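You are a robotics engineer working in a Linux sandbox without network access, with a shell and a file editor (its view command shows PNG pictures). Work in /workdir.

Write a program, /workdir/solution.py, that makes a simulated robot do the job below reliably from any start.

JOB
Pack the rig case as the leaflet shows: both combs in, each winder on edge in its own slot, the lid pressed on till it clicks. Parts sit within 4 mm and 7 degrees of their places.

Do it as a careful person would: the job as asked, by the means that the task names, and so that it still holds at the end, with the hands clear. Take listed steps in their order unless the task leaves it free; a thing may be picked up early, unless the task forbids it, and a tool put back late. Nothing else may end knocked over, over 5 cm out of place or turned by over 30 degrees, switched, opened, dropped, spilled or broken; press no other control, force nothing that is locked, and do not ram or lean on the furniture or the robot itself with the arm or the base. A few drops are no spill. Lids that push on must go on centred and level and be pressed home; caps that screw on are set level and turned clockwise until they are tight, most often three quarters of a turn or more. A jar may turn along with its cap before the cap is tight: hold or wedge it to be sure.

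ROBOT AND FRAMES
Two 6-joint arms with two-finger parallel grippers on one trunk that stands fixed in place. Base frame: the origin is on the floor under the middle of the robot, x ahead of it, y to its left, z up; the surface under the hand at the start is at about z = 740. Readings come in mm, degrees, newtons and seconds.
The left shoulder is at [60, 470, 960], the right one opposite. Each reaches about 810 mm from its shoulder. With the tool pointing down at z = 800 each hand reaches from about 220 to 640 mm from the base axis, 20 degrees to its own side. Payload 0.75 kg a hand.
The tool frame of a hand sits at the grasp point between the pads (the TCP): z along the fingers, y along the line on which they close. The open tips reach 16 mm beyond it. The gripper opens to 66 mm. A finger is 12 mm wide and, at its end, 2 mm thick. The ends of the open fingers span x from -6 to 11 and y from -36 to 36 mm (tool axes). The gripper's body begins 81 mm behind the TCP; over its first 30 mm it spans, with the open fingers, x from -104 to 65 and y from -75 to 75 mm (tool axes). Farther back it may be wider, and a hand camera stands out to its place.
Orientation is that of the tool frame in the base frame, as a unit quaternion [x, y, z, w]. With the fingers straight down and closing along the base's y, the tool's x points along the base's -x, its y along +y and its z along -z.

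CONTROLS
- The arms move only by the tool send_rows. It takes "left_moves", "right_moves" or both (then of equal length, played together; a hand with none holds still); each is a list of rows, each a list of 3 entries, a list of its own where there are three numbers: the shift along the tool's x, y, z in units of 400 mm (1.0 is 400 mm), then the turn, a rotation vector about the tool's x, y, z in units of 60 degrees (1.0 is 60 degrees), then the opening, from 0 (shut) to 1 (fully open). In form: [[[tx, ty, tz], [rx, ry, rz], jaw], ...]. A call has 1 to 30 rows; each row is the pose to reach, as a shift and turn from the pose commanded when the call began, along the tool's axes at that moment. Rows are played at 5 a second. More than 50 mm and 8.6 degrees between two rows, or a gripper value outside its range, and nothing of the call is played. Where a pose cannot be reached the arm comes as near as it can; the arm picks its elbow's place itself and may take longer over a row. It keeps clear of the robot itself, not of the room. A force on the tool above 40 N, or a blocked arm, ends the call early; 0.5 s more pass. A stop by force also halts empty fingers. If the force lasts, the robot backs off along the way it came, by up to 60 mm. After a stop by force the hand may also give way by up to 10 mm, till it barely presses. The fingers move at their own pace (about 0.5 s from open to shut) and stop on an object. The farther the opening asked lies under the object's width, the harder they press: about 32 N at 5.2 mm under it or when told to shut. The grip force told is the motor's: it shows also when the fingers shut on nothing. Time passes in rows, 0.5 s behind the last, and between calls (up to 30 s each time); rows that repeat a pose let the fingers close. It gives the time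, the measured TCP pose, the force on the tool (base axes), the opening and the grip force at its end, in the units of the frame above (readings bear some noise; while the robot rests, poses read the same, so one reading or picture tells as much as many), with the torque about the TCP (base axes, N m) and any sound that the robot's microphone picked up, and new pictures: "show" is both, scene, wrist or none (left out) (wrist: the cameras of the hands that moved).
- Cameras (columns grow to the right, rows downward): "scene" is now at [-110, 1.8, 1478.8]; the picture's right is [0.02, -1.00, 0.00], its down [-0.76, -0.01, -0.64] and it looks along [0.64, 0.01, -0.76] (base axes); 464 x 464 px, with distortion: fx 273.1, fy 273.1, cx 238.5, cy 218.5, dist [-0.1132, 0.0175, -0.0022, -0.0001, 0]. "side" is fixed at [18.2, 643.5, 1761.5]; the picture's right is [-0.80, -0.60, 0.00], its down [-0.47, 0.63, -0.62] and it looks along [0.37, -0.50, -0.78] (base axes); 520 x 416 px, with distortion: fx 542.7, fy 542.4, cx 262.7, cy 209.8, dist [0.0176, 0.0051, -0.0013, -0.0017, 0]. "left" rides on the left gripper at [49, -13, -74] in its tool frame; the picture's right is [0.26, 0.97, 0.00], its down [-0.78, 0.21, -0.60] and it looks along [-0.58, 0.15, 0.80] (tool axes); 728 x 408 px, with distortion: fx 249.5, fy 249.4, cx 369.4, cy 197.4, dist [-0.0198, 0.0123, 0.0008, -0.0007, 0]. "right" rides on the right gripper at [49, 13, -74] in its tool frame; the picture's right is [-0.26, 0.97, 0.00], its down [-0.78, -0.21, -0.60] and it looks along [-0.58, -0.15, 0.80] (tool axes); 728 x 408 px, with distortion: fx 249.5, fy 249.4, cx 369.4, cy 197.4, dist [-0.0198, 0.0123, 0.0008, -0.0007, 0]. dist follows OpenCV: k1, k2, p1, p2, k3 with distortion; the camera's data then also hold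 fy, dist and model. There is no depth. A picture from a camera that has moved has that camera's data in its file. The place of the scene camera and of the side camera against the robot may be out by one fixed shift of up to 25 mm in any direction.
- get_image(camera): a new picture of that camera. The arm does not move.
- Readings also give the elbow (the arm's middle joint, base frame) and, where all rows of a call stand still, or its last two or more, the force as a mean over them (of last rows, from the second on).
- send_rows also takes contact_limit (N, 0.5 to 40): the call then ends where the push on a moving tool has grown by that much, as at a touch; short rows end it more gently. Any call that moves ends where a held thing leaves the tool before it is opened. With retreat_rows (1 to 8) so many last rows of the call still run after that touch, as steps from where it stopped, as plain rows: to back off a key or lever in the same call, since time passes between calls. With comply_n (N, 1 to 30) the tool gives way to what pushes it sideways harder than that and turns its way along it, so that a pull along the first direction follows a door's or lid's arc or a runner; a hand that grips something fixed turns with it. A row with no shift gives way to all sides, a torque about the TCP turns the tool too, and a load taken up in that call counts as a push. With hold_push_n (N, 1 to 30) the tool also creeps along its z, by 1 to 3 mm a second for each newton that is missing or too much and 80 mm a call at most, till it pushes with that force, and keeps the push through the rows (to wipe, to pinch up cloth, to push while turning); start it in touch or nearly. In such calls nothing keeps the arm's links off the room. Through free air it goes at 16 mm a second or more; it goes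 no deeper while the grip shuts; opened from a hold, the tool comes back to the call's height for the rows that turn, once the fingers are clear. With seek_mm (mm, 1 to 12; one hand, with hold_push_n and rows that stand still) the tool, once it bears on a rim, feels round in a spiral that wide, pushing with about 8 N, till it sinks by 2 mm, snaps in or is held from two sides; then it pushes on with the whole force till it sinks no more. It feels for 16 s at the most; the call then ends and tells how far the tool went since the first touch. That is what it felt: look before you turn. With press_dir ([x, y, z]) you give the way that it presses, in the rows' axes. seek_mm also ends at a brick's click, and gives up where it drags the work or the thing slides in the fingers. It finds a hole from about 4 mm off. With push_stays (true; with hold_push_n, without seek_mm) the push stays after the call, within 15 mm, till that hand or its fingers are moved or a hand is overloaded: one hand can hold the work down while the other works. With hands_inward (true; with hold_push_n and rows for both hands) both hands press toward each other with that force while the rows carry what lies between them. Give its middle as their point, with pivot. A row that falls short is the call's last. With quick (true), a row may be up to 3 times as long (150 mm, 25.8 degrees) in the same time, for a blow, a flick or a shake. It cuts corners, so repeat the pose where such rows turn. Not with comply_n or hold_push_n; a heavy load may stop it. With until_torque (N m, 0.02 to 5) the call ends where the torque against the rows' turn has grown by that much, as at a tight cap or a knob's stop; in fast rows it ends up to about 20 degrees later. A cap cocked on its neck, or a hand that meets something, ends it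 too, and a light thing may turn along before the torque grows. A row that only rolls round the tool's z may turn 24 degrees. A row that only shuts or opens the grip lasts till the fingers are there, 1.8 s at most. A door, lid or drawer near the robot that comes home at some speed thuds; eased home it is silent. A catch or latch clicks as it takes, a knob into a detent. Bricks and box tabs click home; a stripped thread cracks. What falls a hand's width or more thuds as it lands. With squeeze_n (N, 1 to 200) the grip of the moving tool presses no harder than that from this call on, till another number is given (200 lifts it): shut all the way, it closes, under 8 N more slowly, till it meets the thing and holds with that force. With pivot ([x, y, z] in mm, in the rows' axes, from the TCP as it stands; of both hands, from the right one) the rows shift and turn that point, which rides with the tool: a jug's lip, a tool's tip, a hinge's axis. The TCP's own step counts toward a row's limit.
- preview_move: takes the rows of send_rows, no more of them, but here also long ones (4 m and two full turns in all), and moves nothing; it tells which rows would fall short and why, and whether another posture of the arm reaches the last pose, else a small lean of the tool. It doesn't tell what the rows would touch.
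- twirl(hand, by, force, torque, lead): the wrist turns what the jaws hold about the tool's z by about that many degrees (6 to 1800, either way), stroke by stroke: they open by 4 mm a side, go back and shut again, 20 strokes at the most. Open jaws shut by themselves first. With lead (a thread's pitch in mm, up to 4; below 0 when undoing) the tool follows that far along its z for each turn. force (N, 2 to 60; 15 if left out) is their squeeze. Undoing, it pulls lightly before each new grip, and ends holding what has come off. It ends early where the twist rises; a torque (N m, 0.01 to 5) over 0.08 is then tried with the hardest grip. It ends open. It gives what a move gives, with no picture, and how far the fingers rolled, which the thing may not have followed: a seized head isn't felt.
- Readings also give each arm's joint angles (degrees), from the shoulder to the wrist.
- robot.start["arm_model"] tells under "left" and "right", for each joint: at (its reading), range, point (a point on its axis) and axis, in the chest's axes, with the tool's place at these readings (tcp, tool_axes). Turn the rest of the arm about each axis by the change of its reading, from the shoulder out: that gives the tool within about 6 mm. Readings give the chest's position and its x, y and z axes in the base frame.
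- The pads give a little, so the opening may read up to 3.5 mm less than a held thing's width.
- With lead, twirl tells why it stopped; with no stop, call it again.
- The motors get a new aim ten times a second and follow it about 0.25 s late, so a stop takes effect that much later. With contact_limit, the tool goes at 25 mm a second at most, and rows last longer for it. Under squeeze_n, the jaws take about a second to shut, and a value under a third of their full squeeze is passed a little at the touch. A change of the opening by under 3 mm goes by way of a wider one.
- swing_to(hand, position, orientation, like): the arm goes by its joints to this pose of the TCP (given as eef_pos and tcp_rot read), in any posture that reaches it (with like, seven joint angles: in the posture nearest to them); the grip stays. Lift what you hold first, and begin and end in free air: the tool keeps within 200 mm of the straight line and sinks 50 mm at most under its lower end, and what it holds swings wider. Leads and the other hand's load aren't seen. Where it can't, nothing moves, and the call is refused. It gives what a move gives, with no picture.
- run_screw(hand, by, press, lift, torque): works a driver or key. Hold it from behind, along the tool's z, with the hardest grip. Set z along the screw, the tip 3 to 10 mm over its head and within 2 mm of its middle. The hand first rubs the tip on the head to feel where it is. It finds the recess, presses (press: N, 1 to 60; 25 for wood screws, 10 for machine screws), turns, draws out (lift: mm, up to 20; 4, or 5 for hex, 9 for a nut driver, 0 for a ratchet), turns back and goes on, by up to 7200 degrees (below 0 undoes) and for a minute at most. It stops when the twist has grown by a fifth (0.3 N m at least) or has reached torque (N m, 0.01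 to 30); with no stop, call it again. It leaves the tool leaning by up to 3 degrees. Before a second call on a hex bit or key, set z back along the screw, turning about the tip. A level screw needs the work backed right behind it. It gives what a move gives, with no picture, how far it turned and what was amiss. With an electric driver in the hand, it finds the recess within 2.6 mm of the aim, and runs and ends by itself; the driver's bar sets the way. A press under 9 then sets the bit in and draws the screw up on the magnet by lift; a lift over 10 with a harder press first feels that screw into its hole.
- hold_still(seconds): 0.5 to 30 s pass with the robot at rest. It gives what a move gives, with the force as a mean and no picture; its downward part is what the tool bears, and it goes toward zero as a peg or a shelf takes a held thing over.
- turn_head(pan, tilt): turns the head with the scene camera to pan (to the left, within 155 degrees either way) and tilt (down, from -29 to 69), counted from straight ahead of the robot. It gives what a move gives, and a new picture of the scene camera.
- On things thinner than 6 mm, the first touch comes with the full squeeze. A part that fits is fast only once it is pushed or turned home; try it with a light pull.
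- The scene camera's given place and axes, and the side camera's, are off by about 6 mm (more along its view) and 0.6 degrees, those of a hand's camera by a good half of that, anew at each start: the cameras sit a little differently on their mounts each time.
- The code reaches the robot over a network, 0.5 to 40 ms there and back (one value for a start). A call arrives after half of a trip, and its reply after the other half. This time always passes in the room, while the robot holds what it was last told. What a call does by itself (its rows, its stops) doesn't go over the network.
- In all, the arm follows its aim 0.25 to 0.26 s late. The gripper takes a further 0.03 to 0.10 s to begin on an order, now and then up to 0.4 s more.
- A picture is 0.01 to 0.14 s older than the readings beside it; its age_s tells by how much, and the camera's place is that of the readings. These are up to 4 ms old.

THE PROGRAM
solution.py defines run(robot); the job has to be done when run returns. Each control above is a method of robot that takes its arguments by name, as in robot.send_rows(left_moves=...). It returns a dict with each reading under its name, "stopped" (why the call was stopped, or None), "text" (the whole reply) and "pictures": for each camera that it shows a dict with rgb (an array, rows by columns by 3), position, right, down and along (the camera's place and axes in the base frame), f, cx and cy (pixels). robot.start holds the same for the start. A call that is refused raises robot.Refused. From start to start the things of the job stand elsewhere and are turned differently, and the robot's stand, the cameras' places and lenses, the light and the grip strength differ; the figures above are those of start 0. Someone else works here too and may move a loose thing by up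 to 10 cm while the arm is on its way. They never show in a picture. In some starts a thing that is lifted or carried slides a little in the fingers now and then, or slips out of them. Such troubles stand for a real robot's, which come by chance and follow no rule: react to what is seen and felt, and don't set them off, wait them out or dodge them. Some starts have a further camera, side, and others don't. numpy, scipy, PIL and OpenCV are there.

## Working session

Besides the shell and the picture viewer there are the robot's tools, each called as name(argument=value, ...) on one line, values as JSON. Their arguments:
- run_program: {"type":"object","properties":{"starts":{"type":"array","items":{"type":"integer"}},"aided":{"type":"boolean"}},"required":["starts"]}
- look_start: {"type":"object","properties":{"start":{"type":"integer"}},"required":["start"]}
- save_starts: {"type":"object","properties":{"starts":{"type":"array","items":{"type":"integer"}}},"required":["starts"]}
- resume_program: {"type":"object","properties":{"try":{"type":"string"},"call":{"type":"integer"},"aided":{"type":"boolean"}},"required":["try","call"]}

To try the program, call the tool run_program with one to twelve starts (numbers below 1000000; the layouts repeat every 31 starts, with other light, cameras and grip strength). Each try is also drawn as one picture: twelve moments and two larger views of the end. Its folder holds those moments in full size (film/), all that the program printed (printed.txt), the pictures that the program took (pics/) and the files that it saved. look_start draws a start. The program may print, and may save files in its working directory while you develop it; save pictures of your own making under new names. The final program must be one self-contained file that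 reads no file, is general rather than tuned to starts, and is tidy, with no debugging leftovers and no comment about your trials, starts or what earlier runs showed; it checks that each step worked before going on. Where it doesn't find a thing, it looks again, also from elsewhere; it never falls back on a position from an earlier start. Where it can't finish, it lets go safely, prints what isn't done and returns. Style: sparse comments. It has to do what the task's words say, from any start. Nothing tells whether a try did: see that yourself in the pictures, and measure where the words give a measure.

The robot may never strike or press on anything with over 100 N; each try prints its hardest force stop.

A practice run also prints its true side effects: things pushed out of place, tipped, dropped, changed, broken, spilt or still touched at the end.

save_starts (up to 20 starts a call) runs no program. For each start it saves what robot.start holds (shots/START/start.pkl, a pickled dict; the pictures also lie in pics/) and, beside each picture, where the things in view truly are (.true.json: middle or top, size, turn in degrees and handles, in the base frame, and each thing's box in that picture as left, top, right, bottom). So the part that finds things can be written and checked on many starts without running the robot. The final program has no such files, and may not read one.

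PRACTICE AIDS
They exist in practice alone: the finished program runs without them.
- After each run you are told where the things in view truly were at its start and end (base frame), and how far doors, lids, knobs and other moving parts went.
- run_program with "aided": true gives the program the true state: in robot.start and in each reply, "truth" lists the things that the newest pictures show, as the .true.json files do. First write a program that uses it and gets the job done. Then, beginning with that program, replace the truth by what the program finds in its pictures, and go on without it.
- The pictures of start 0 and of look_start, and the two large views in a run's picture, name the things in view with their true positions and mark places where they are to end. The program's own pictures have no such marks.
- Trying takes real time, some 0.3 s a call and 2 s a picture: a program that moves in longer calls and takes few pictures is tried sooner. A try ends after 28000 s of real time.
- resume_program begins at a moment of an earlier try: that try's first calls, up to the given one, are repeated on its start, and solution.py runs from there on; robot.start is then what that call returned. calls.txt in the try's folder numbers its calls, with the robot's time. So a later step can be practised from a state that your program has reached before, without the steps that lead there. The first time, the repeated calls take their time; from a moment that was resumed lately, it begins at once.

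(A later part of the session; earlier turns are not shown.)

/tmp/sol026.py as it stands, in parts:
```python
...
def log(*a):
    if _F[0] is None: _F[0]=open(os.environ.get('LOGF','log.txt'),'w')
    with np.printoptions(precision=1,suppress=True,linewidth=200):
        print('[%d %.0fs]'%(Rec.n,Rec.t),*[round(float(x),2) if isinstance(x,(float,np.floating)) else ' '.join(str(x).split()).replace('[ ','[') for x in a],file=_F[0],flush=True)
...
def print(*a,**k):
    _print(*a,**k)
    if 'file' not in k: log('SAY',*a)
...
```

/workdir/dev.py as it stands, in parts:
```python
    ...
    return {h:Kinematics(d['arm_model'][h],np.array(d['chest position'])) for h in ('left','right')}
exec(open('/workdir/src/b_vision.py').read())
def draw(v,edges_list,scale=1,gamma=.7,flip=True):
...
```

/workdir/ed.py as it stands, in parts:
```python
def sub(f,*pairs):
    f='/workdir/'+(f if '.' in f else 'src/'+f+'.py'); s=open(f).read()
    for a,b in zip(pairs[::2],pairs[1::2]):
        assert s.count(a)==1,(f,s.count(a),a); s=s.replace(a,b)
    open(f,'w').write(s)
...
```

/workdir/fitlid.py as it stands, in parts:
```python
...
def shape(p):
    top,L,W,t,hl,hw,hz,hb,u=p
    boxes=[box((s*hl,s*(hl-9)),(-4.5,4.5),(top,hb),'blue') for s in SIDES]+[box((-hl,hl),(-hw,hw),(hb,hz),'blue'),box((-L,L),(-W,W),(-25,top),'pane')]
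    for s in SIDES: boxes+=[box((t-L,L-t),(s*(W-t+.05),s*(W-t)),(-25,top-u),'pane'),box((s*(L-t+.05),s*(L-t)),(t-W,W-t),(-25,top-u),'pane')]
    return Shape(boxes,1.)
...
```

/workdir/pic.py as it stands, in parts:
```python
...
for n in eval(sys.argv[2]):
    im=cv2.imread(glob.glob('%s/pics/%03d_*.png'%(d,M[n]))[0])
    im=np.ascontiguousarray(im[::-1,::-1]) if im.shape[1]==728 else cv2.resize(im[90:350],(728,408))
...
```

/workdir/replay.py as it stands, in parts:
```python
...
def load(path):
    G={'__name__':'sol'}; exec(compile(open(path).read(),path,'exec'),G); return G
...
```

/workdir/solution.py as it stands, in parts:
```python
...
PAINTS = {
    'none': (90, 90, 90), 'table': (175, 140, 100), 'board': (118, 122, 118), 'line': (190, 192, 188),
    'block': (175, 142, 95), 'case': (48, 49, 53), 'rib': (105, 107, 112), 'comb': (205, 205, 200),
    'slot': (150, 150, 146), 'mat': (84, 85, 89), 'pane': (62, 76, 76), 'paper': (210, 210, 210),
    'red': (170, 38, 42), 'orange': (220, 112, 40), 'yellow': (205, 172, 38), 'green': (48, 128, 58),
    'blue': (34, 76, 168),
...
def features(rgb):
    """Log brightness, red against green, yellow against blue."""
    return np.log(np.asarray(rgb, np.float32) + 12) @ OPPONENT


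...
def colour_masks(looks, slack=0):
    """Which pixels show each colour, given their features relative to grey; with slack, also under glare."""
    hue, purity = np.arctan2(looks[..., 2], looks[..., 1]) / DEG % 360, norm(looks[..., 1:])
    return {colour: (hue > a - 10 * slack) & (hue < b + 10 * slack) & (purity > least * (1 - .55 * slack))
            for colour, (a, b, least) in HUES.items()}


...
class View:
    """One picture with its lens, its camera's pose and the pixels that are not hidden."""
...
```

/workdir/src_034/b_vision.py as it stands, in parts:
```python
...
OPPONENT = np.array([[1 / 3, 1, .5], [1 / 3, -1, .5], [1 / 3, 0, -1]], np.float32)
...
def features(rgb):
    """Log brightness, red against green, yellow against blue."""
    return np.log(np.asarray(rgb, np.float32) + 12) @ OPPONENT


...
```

```bash
cd /workdir && cat > pf.py <<'E'
import sys,glob,cv2,numpy as np
d=glob.glob('runs/'+sys.argv[1])[0]; ims=[]
for n in eval(sys.argv[2]):
    im=cv2.imread(glob.glob('%s/pics/%03d_*.png'%(d,n))[0])
    im=np.ascontiguousarray(im[::-1,::-1]) if im.shape[1]==728 else cv2.resize(im[90:350],(728,408))
    cv2.putText(im,str(n),(5,20),0,.7,(0,255,0),2); ims.append(im)
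while len(ims)>1 and len(ims)%2: ims.append(ims[0]*0)
cv2.imwrite('v/a.png',np.vstack([np.hstack(ims[i:i+2]) for i in range(0,len(ims),2)]))
E
python3 pf.py 035_start31004 "(406,408,412,416,420,425,437,443)"
```

```text
(no output)
```

View /workdir/v/a.png

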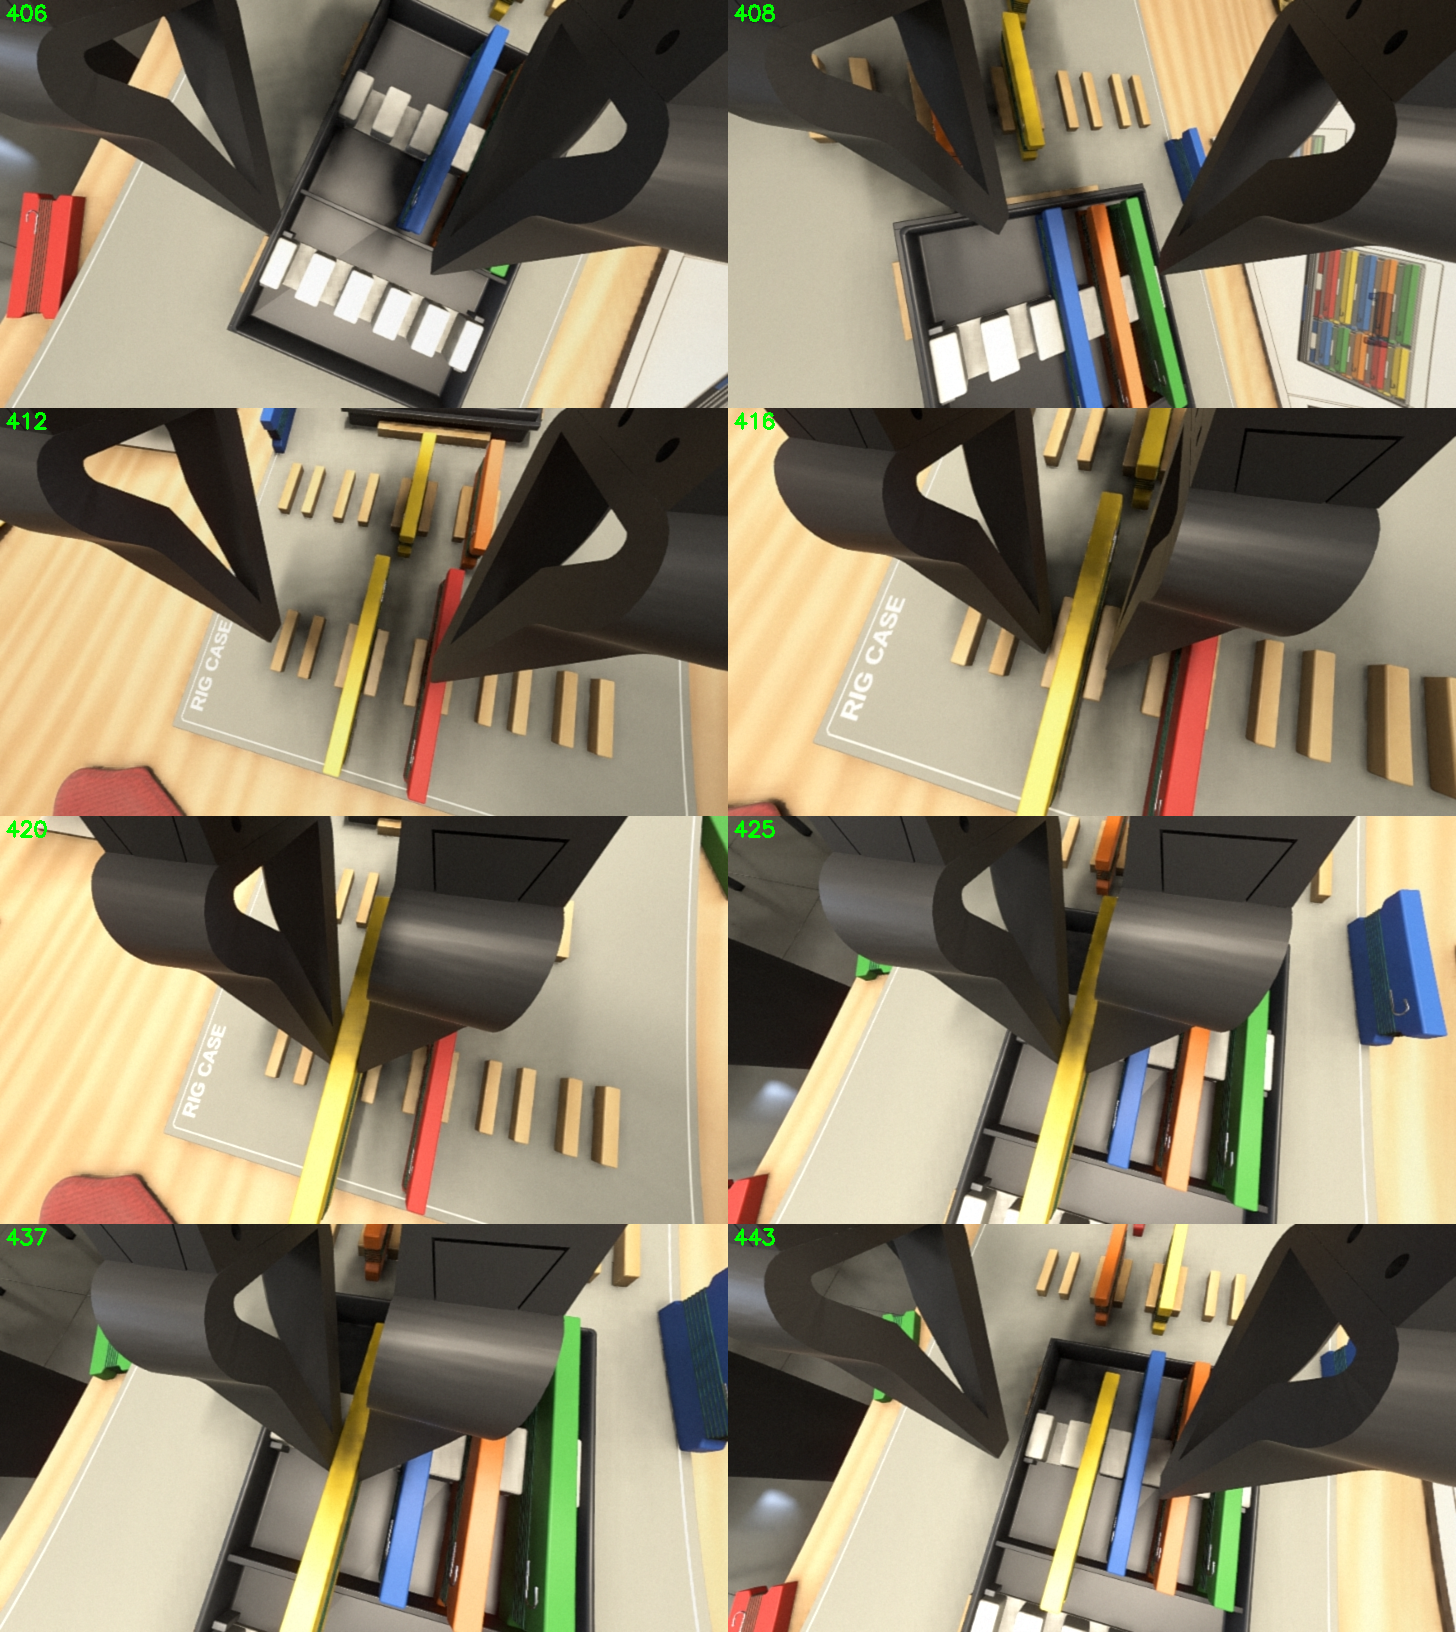

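```bash
cd /workdir && export OMP_NUM_THREADS=1 && cat runs/035_start31004/pics/412_left.json && cat > ov.py <<'E'
import sys,glob,json,cv2,numpy as np
import importlib.util
sp=importlib.util.spec_from_file_location('S',sys.argv[3] if len(sys.argv)>3 else 'solution.py'); S=importlib.util.module_from_spec(sp); sp.loader.exec_module(S)
d=glob.glob('runs/'+sys.argv[1])[0]; ims=[]
for n in eval(sys.argv[2]):
    f=glob.glob('%s/pics/%03d_*.png'%(d,n))[0]; p=json.load(open(f[:-3]+'json')); p['rgb']=cv2.imread(f)[...,::-1]
    v=S.View(p); m=S.colour_masks(v.features); m1=S.colour_masks(v.features,1)
    im=p['rgb'][...,::-1].copy(); o=(im*.25).astype(np.uint8)
    for c in m:
        o[m1[c]]=np.array(S.PAINTS[c][::-1])*.5
    for c in m:
        o[m[c]]=S.PAINTS[c][::-1]
    if im.shape[1]!=728: im,o=[cv2.resize(a[140:270,120:352],(728,408))[::-1,::-1] for a in (im,o)]
    ims.append(np.hstack([im[::-1,::-1],o[::-1,::-1]]))
    print(n,'wb',(S.features(cv2.GaussianBlur(v.rgb,(0,0),.7))-v.features)[5,5])
cv2.imwrite('v/a.png',np.vstack(ims))
E
python3 ov.py 035_start31004 "(11,374,412,448)"; python3 -c "
import cv2
im=cv2.imread('runs/035_start31004/pics/412_left.png')[::-1,::-1,::-1]
for t in range(11):
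    x=int(382+(331-382)*t/10); y=int(565-408+(770-565)*t/10); print(im[y,x],end=' ')
print(im[300,300],im[100,50])"
```

```text
{"position": [556.2, 315.7, 923.4], "right": [0.9605, 0.2708, 0.0641], "down": [0.248, -0.9373, 0.2448], "along": [0.1264, -0.2192, -0.9675], "f": 249.5, "cx": 369.4, "cy": 197.4, "fy": 249.4, "dist": [-0.0198, 0.0123, 0.0008, -0.0007, 0], "model": "radial", "age_s": 0.052}11 wb [0.         0.03862906 0.14231443]
374 wb [0.         0.04344678 0.14403582]
412 wb [0.         0.03905725 0.14396524]
448 wb [0.         0.03954291 0.13685083]
[161 132  31] [158 129  29] [175 144  37] [207 172  50] [230 197  69] [238 216  92] [240 227 109] [241 235 129] [242 241 143] [241 239 142] [239 240 139] [180 173 151] [65 60 53]
```

View /workdir/v/a.png

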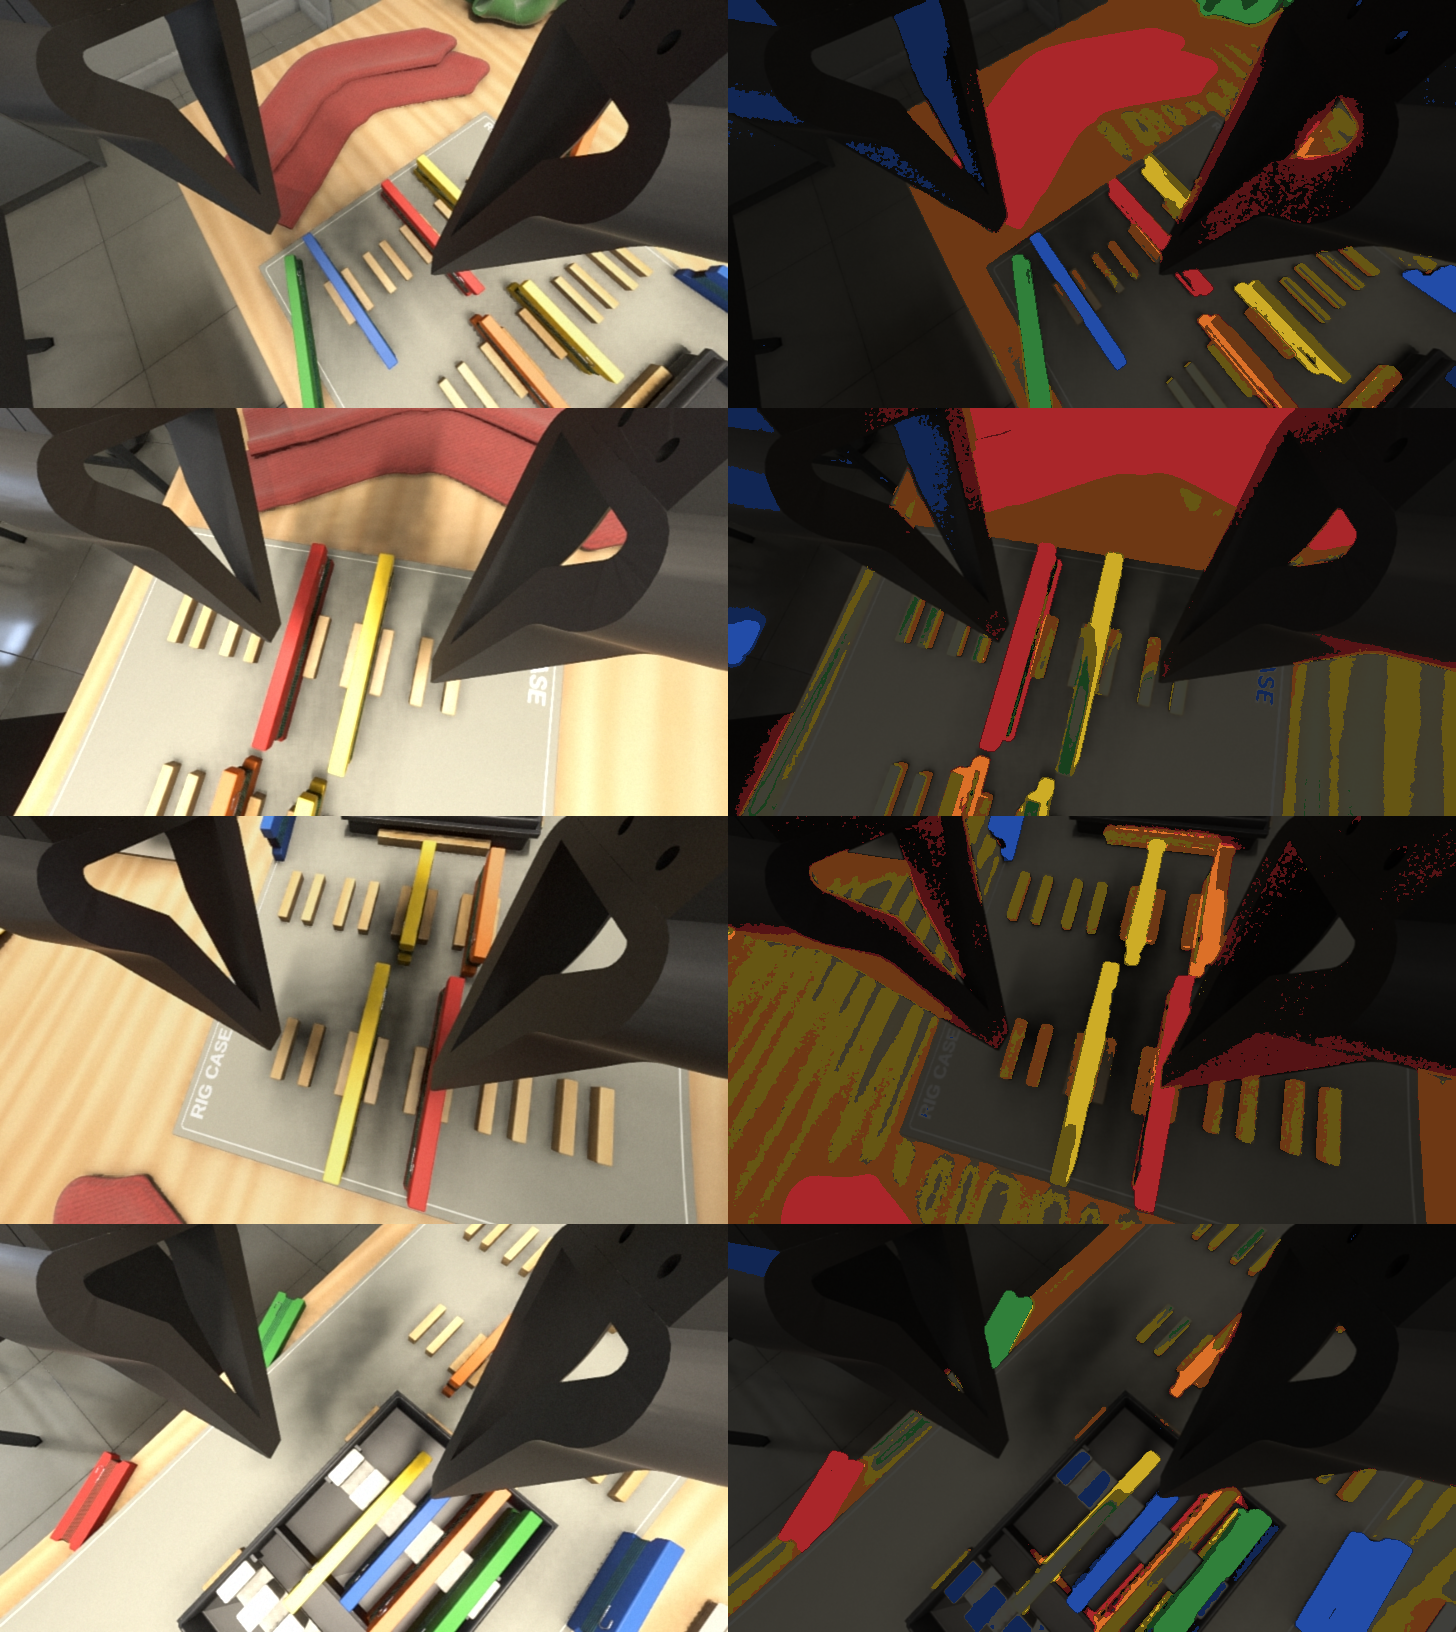

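```bash
cd /workdir && export OMP_NUM_THREADS=1; cat dsl.py replay.py; ls ds | wc -l; cat > bright.py <<'E'
import glob,cv2,numpy as np
R=[]
for d in glob.glob('shots/*')+glob.glob('runs/03[3-5]*'):
    fs=sorted(glob.glob(d+'/pics/000_*.png'))
    v={}
    for f in fs:
        im=cv2.imread(f); v[f.split('_')[-1][:2]]=round(float((im[...,1:].min(2)>238).mean()),3)
    R.append((np.mean([v.get('le',0),v.get('ri',0)]),d,v))
R.sort(reverse=True)
for r in R[:16]: print(round(r[0],3),r[1],r[2])
print(len(R),[ (i,round(r[0],3)) for i,r in enumerate(R) if '31004' in r[1]], np.percentile([r[0] for r in R],[50,75,90]))
E
python3 bright.py
```

```text
import sys; sys.path.insert(0,"/workdir")
import sys,pickle,glob,time,cv2
import numpy as np, dev
exec(''.join(open(f).read() for f in sorted(glob.glob('/workdir/src/[a-g]*.py'))))
B=[(board_shape(),np.eye(4)),(case_shape(),np.eye(4))]
def loadds(n):
    P,T=pickle.load(open(f'/workdir/ds/{n}.pkl','rb')); V=[View(p) for p in P]
    for v,p in zip(V,P): v.clear=p['clear']
    return V,T
def mkthings(): return [Thing('comb','comb') for _ in BAY]+[Thing(k,c) for k in BAY for c in COLOURS]+[Thing('lid','blue')]
def truethings(T):
    th=mkthings(); pool=list(T)
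    for x in th:
        c=[t for t in pool if x.name in t['name']]
        if not c: continue
        t=c[0]; pool=[p for p in pool if p is not t]; x.t=t
        x.pose=pose(t['centre'])@turn(EZ,t['yaw']+90*(x.kind=='comb'))@turn(EX,t['tilt'] if t['tilt']>25 else 0)
    return [x for x in th if x.pose is not None]
import os,sys,pickle,glob
os.environ['LOGF']=os.environ.get('LOGF','/tmp/replay.log')
import cv2
class Done(BaseException): pass
def records(d):
    f=open(d+'/rec.pkl','rb'); out=[]
    while True:
        try: out.append(pickle.load(f))
        except Exception: return out
def with_rgb(d,n,r):
    r=dict(r); r['pictures']={c:{**p,'rgb':cv2.imread('%s/pics/%03d_%s.png'%(d,n,c))[...,::-1]} for c,p in r['pictures'].items()}
    return r
class Replay:
    class Refused(Exception): pass
    def __init__(s,d,until=10**9):
        s.d=d; s.L=records(d)[:until+1]; s.n=0; s.start=with_rgb(d,0,s.L[0][2]); s.nums=sorted({int(os.path.basename(f).split('_')[0]) for f in glob.glob(d+'/pics/*.png')})[1:]
    def __getattr__(s,name):
        def call(**kw):
            s.n+=1
            if s.n>=len(s.L): raise Done()
            nm,k,r=s.L[s.n]
            if nm!=name or set(k)!=set(kw): print('DIVERGED at',s.n,nm,list(k),name,list(kw)); raise Done()
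            if isinstance(r,str): raise s.Refused(r)
            return with_rgb(s.d,s.nums.pop(0),r) if r['pictures'] else r
        return call
def load(path):
    G={'__name__':'sol'}; exec(compile(open(path).read(),path,'exec'),G); return G
def replay(G,d,until=10**9):
    try: G['run'](Replay(d,until))
    except Done: pass
97
0.076 shots/12414 {'le': 0.083, 'ri': 0.069, 'sc': 0.016, 'si': 0.05}
0.076 shots/12431 {'le': 0.087, 'ri': 0.065, 'sc': 0.0, 'si': 0.002}
0.075 runs/034_start18623 {'le': 0.053, 'ri': 0.097, 'sc': 0.009, 'si': 0.0}
0.064 shots/12454 {'le': 0.067, 'ri': 0.06, 'sc': 0.021, 'si': 0.0}
0.061 runs/035_start31030 {'le': 0.122, 'ri': 0.0, 'sc': 0.002, 'si': 0.005}
0.06 shots/12401 {'le': 0.068, 'ri': 0.052, 'sc': 0.021, 'si': 0.042}
0.053 runs/033_start18615 {'le': 0.041, 'ri': 0.065, 'sc': 0.029, 'si': 0.0}
0.053 runs/035_start31004 {'le': 0.035, 'ri': 0.07, 'sc': 0.017, 'si': 0.056}
0.052 shots/12423 {'le': 0.062, 'ri': 0.043, 'sc': 0.0, 'si': 0.008}
0.051 shots/14 {'le': 0.102, 'ri': 0.0, 'sc': 0.0, 'si': 0.03}
0.05 shots/32 {'le': 0.052, 'ri': 0.047, 'sc': 0.002, 'si': 0.06}
0.048 shots/9330 {'le': 0.048, 'ri': 0.048, 'sc': 0.423, 'si': 0.027}
0.046 shots/12451 {'le': 0.032, 'ri': 0.059, 'sc': 0.043, 'si': 0.06}
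0.044 shots/12407 {'le': 0.038, 'ri': 0.05, 'sc': 0.0, 'si': 0.032}
0.044 runs/035_start31006 {'le': 0.027, 'ri': 0.061, 'sc': 0.0, 'si': 0.03}
0.043 shots/19 {'le': 0.064, 'ri': 0.022, 'sc': 0.018, 'si': 0.002}
150 [(7, np.float64(0.053))] [0.00825 0.026   0.0431 ]
```

```bash
cd /workdir && export OMP_NUM_THREADS=1 && cat > bright2.py <<'E'
import glob,cv2,numpy as np,os
R=[]
for d in sorted(glob.glob('runs/0[23]*')):
    fs=[f for f in sorted(glob.glob(d+'/pics/*.png')) if 'left' in f][1::6]
    if len(fs)<8: continue
    a=[];b=[]
    for f in fs:
        im=cv2.imread(f,cv2.IMREAD_REDUCED_COLOR_2).astype(int); m=(im[...,1:].min(2)>238)
        a.append((m&(im[...,1]-im[...,0]>60)&(im[...,2]-im[...,1]<8)).sum()); b.append(m.mean())
    R.append((np.mean(a),np.mean(b),d,os.path.exists(d+'/rec.pkl')))
R.sort(reverse=True)
for r in R[:14]: print(round(r[0]),round(r[1],3),r[2],r[3])
print(len(R),np.percentile([r[0] for r in R],[50,75,90]))
R.sort(reverse=True,key=lambda r:r[1])
for r in R[:6]: print(round(r[0]),round(r[1],3),r[2],r[3])
E
timeout 560 python3 bright2.py; cat src/d_kit.py | sed -n 1,177p
```

```text
900 0.062 runs/026_start9326 True
665 0.026 runs/035_start31030 False
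568 0.055 runs/035_start31004 False
561 0.009 runs/035_start31029 False
478 0.093 runs/024_start6212 True
428 0.03 runs/033_start27910 True
402 0.018 runs/025_start6211 True
397 0.015 runs/025_start6215 True
335 0.01 runs/026_start9322 True
331 0.124 runs/031_start15509 False
247 0.008 runs/024_start6220 True
247 0.039 runs/031_start9330 False
236 0.016 runs/033_start18616 True
217 0.023 runs/024_start6226 True
92 [  0.56798246 102.72321429 322.91166667]
331 0.124 runs/031_start15509 False
478 0.093 runs/024_start6212 True
900 0.062 runs/026_start9326 True
568 0.055 runs/035_start31004 False
247 0.039 runs/031_start9330 False
113 0.033 runs/020_start3101 True


# ---------------------------------------------------------------- the kit

COLOURS = ('red', 'orange', 'yellow', 'green', 'blue')
TABLE_HEIGHT = 740.
TABLE_EDGE = -225.
BOARD_THICKNESS = 12.
BAY = {'long': 45.65, 'short': -68.85}
SLOT_PITCH = 26.
CASE_FLOOR, CASE_FLANGE, CASE_RIM = 4., 18., 24.
COMB_BASE = 3.
PLAY = np.array([1.3, 1.4, .15, .08 * DEG, .08 * DEG, .6 * DEG])
RIMS = {'comb': (20, 12), 'long': (17, 14), 'short': (14,), 'lid': (6,)}
SHEET = Shape([box((0, 2), (-210, 210), (0, 297), 'paper')], 2.)
SHEET_LEAN = pose(4 * EZ) @ turn(EY, 29)
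STRIPES = {'long': (-134, -61), 'short': (-187, -143)}
FIRST_STRIPE, STRIPE_PITCH = 35., 15.4


def board_shape():
    """The board with its racks and stops; its origin lies under the middle of the case."""
    boxes = [box((TABLE_EDGE, 700), (-650, 750), (-40, -BOARD_THICKNESS), 'table'),
             box((-185, 135), (-390, 390), (-.4, 0), 'board'),
             box((-184.9, 134.9), (-389.9, 389.9), (-BOARD_THICKNESS, -.4), 'block')]
    for s in SIDES:
        boxes += [box((-25 + s * 155.3, -25 + s * 154.1), (-385.3, 385.3), (-.1, .02), 'line'),
                  box((-180.3, 130.3), (s * 385.3, s * 384.1), (-.1, .02), 'line'),
                  box((-44.8, 44.8), (s * 116.6, s * 124.5), (0, 7.7), 'block')]
        boxes += [box((s * 73.5, s * 81.4), (y - 19.9, y + 19.9), (0, 7.7), 'block') for y in (-80, 80)]
        boxes += [box((x + 46 * k + s * 6.2, x + 46 * k + s * 13.7), (y - 21.8, y + 21.8), (0, 7.7), 'block')
                  for k in range(5) for x, y in ((-125, 312.5), (-91, 190.2))]
    return Shape(boxes)


def on_board(points, margin=0):
    return (abs(points[..., :2] + [25, 0]) < np.array([160, 390]) + margin).all(-1)


def case_shape():
    boxes = [box((-70, 70), (-113, 113), (0, CASE_FLOOR), 'mat'), box((-71, 71), (-25, -22), (0, 20), 'case')]
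    for s in SIDES:
        boxes += [box((s * 72.3, s * 70), (-115.2, 115.2), (0, CASE_RIM), 'case'),
                  box((-72.3, 72.3), (s * 115.2, s * 113), (0, CASE_RIM), 'case'),
                  box((s * 76.45, s * 71), (-119.5, 119.5), (15, 17.7), 'case'),
                  box((-76.45, 76.45), (s * 119.5, s * 114), (15, 17.7), 'case')]
        boxes += [box((s * 70, s * 64.05), (y + t * 15.5, y + t * 18.5), (1, 15.9), 'rib')
                  for t in SIDES for y in BAY.values()]
    return Shape(boxes)


def winder_shape(half, colour):
    rails = [box((-half, half), (-4.45, 4.45), (s * 15, s * 6.8), colour) for s in SIDES]
    return Shape(rails + [box((3.3 - half, half - 3.3), (-4.45, 4.45), (-6.8, 6.8), colour)], 1.)


def comb_shape():
    ends = [-69.4] + [k * SLOT_PITCH + s * 5.55 for k in range(-2, 3) for s in SIDES] + [69.4]
    teeth = [box(ends[i:i + 2], (-14.85, 14.85), (-5.6, 8.2), 'comb') for i in range(0, 12, 2)]
    slots = [box(ends[i:i + 2], (-14.7, 14.7), (-5.7, -5.55), 'slot') for i in range(1, 11, 2)]
    return Shape(teeth + slots + [box((-69.4, 69.4), (-14.85, 14.85), (-8.5, -5.6), 'comb')], 1.)


def lid_shape():
    boxes = [box((s * 43.9, s * 34.7), (-4.5, 4.5), (-1.5, 15.5), 'blue') for s in SIDES]
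    boxes += [box((-44.5, 44.5), (-5.75, 5.75), (15.5, 23.2), 'blue'),
              box((-119.8, 119.8), (-76.5, 76.5), (-25, -1.5), 'pane')]
    for s in SIDES:
        boxes += [box((-117.3, 117.3), (s * 74.05, s * 74), (-25, -5), 'pane'),
                  box((s * 117.35, s * 117.3), (-74, 74), (-25, -5), 'pane')]
    return Shape(boxes, 1.)


def leaflet_shape():
    """Steps that cover the leaning leaflet; the origin is the middle of its foot."""
    return Shape([box((12 * k, 200), (-212, 212), (0, 24 * (k + 1)), 'paper') for k in range(11)], 50.)


class Thing:
    """A loose part: x runs along it, z is up when it stands as it is packed."""

    def __init__(self, kind, colour):
        self.kind, self.colour = kind, colour
        self.winder = kind in BAY
        self.name = f'{kind} {colour} winder' if self.winder else kind
        if self.winder:
            self.shape = winder_shape(64.64 if kind == 'long' else 41.2, colour)
        else:
            self.shape = {'comb': comb_shape, 'lid': lid_shape, 'case': case_shape}[kind]()
        self.half = -self.shape.extent[0]
        self.handle = self.shape.hi[2] if kind == 'lid' else self.half
        self.hull = lattice(*self.shape.extent, (8, 12, 50))
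        painted = self.shape.paint == PAINT[colour]
        self.patch = lattice(self.shape.lo[painted].min(0), self.shape.hi[painted].max(0))
        self.pose = self.base = self.seat = None
        self.packed = False

    @property
    def body(self):
        return self.shape, self.pose

    @property
    def home(self):
        return self.base.pose @ self.seat if self.base else np.eye(4)

    @property
    def foot(self):
        return apply(self.pose, -self.half[2] * np.sign(self.pose[2, 2]) * EZ)

    def face(self, up=EZ):
        """Which long face looks most toward `up`, in quarter turns about x from the top."""
        return int(np.argmax([(self.pose @ turn(EX, 90 * k))[:3, 2] @ up for k in range(4)]))

    def likes(self, T):
        """The poses in which the part looks as it does at T."""
        turns = [np.eye(4), turn(EZ, 180)] + [turn(EX, 180), turn(EY, 180)] * self.winder
        return T @ np.array(turns)

    def hinders(self, other, stuck):
        """Whether this part lies close by one that is stuck, or as a winder in a loose comb or in its place."""
        if other is self or other.packed or self.packed or self.pose is None:
            return False
        zones = [(other.pose, 1), (other.home, (5, 5, 25))] * (self.winder and other.kind == 'comb')
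        return any((abs(apply(inv(T) @ self.pose, self.hull)) < other.half + margin).all(1).any()
                   for T, margin in zones + [(other.pose, 30)] * stuck if T is not None)

    def check_seat(self):
        """Notes and tells whether the part was last seen in its place."""
        self.packed = False
        if self.pose is not None and self.base.packed:
            self.pose = min(self.likes(self.pose), key=lambda like: apart(like, self.home)[1])
            mm, degrees = ([2.6, 3.2, 3.5], 4.5) if self.winder else (2.5, 2)
            self.packed = norm(gap(self.home, self.pose)[:3] / mm) < 1 and apart(self.pose, self.home)[1] < degrees
        return self.packed


class Terrain:
    """A height map of bodies, one cell a millimetre."""

    CORNER, CELLS = np.array([-320, -620]), np.array([760, 1240])

    def __init__(self, bodies):
        heights = np.full(self.CELLS, -BOARD_THICKNESS, np.float32)
        boxes = [apply(T, lattice(lo, hi)) for shape, T in bodies for lo, hi in zip(shape.lo, shape.hi)]
        for corners in sorted(boxes, key=lambda c: c[:, 2].max()):
            hull = cv2.convexHull(np.round(corners[:, :2] - self.CORNER)[:, ::-1].astype(np.int32))
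            cv2.fillConvexPoly(heights, hull, corners[:, 2].max())
        self.maps = {0: heights}

    def height(self, points, radius=0):
        if radius not in self.maps:
            self.maps[radius] = cv2.dilate(self.maps[0], disc(radius))
        cells = np.clip(points[..., :2] - self.CORNER + .5, 0, self.CELLS - 1).astype(int)
        return self.maps[radius][cells[..., 0], cells[..., 1]]

    def depth(self, points, radius, above=0.):
        """How deep the points reach into the terrain, were it wider by `radius` and higher by `above`."""
        return np.maximum((self.height(points, radius) + above - points[..., 2]).max(-1), 0)

    def settled(self, thing):
        """The part's pose, let down onto the terrain if it hangs in the air."""
        hull = apply(thing.pose, thing.hull)
        air = (hull[:, 2] - self.height(hull, 1)).min()
        return shifted(thing.pose, -air * EZ) if air > 4 else thing.pose

    def levelled(self, thing, T):
        """The pose in which the part stands level on the terrain, under where its top is at T."""
        k = np.argmax(abs(T[2, :3]))
        up = T[:3, k] * np.sign(T[2, k])
        T = about(T[:3, 3] + thing.half[k] * up, pose(R=Rotation.align_vectors([EZ], [up])[0].as_matrix())) @ T
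        return shifted(T, (np.median(self.height(apply(T, thing.hull))) + thing.half[k] - T[2, 3]) * EZ)

    def crowding(self, tools, width):
        """A cost for each tool pose that grows as the hand comes close to things."""
        fingers, housing = apply(tools, finger_points(width)), apply(tools, HOUSING_POINTS)
        return (4 * self.depth(fingers, 1) + .3 * np.minimum(self.depth(fingers, 4), 8)
                + 4 * self.depth(housing, 8, 6) + .15 * np.minimum(self.depth(housing, 16, 16), 20))
```

```bash
cd /workdir && export OMP_NUM_THREADS=1 && PYTHONPATH=. python3 - <<'E'
from ed import *
sub('src/b_vision.py' if False else 'b_vision','''    """Log brightness, red against green, yellow against blue."""
    return np.log(np.asarray(rgb, np.float32) + 12) @ OPPONENT
''','''    """Log brightness, red against green, yellow against blue; the last is raised where red and green saturate."""
    rgb = np.asarray(rgb, np.float32)
    looks = np.log(rgb + 12) @ OPPONENT
    looks[..., 2] *= np.clip((np.minimum(rgb[..., 0], rgb[..., 1]) - 190) / 25, 1, 2.5)
    return looks
''')
E
python3 final.py; cat > ov2.py <<'E'
import sys,glob,json,cv2,numpy as np
import importlib.util
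def L(p):
    sp=importlib.util.spec_from_file_location('S',p); S=importlib.util.module_from_spec(sp); sp.loader.exec_module(S); return S
Ss=[L('final_034.py'),L('solution.py')]
ims=[]
for a in sys.argv[1:]:
    r,n=a.split(':'); d=glob.glob('runs/*'+r)[-1]
    if n: f=glob.glob('%s/pics/%03d_*.png'%(d,int(n)))[0]
    else:
        def sc(f):
            im=cv2.imread(f,cv2.IMREAD_REDUCED_COLOR_2).astype(int); m=(im[...,1:].min(2)>240)
            return (m&(im[...,1]-im[...,0]>40)&(im[...,2]-im[...,1]<8)).sum()
        f=max(sorted(glob.glob(d+'/pics/*left.png'))[1::2],key=sc)
    print(f)
    p=json.load(open(f[:-3]+'json')); p['rgb']=cv2.imread(f)[...,::-1]
    im=p['rgb'][...,::-1].copy(); row=[im]
    for S in Ss:
        v=S.View(p); m=S.colour_masks(v.features); m1=S.colour_masks(v.features,1); o=(im*.25).astype(np.uint8)
        o[m1['yellow']]=np.array(S.PAINTS['yellow'][::-1])*.5
        for c in m: o[m[c]]=S.PAINTS[c][::-1]
        o[S.colour_masks(.65*v.features)['yellow']]=(90,255,255)
        row.append(o)
    if im.shape[1]!=728: row=[cv2.resize(a[140:270,120:352],(728,408))[::-1,::-1] for a in row]
    ims.append(np.hstack([cv2.resize(a[::-1,::-1],(500,280),interpolation=cv2.INTER_AREA) for a in row]))
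cv2.imwrite('v/a.png',np.vstack(ims))
E
python3 ov2.py 31004:374 31004:448 9326: 6212: 15509:
```

```text
unused ['_', '__init__', '__len__', 'run']
long [] lines 1970 False
runs/035_start31004/pics/374_left.png
runs/035_start31004/pics/448_left.png
runs/026_start9326/pics/479_left.png
runs/024_start6212/pics/227_left.png
runs/031_start15509/pics/301_left.png
```

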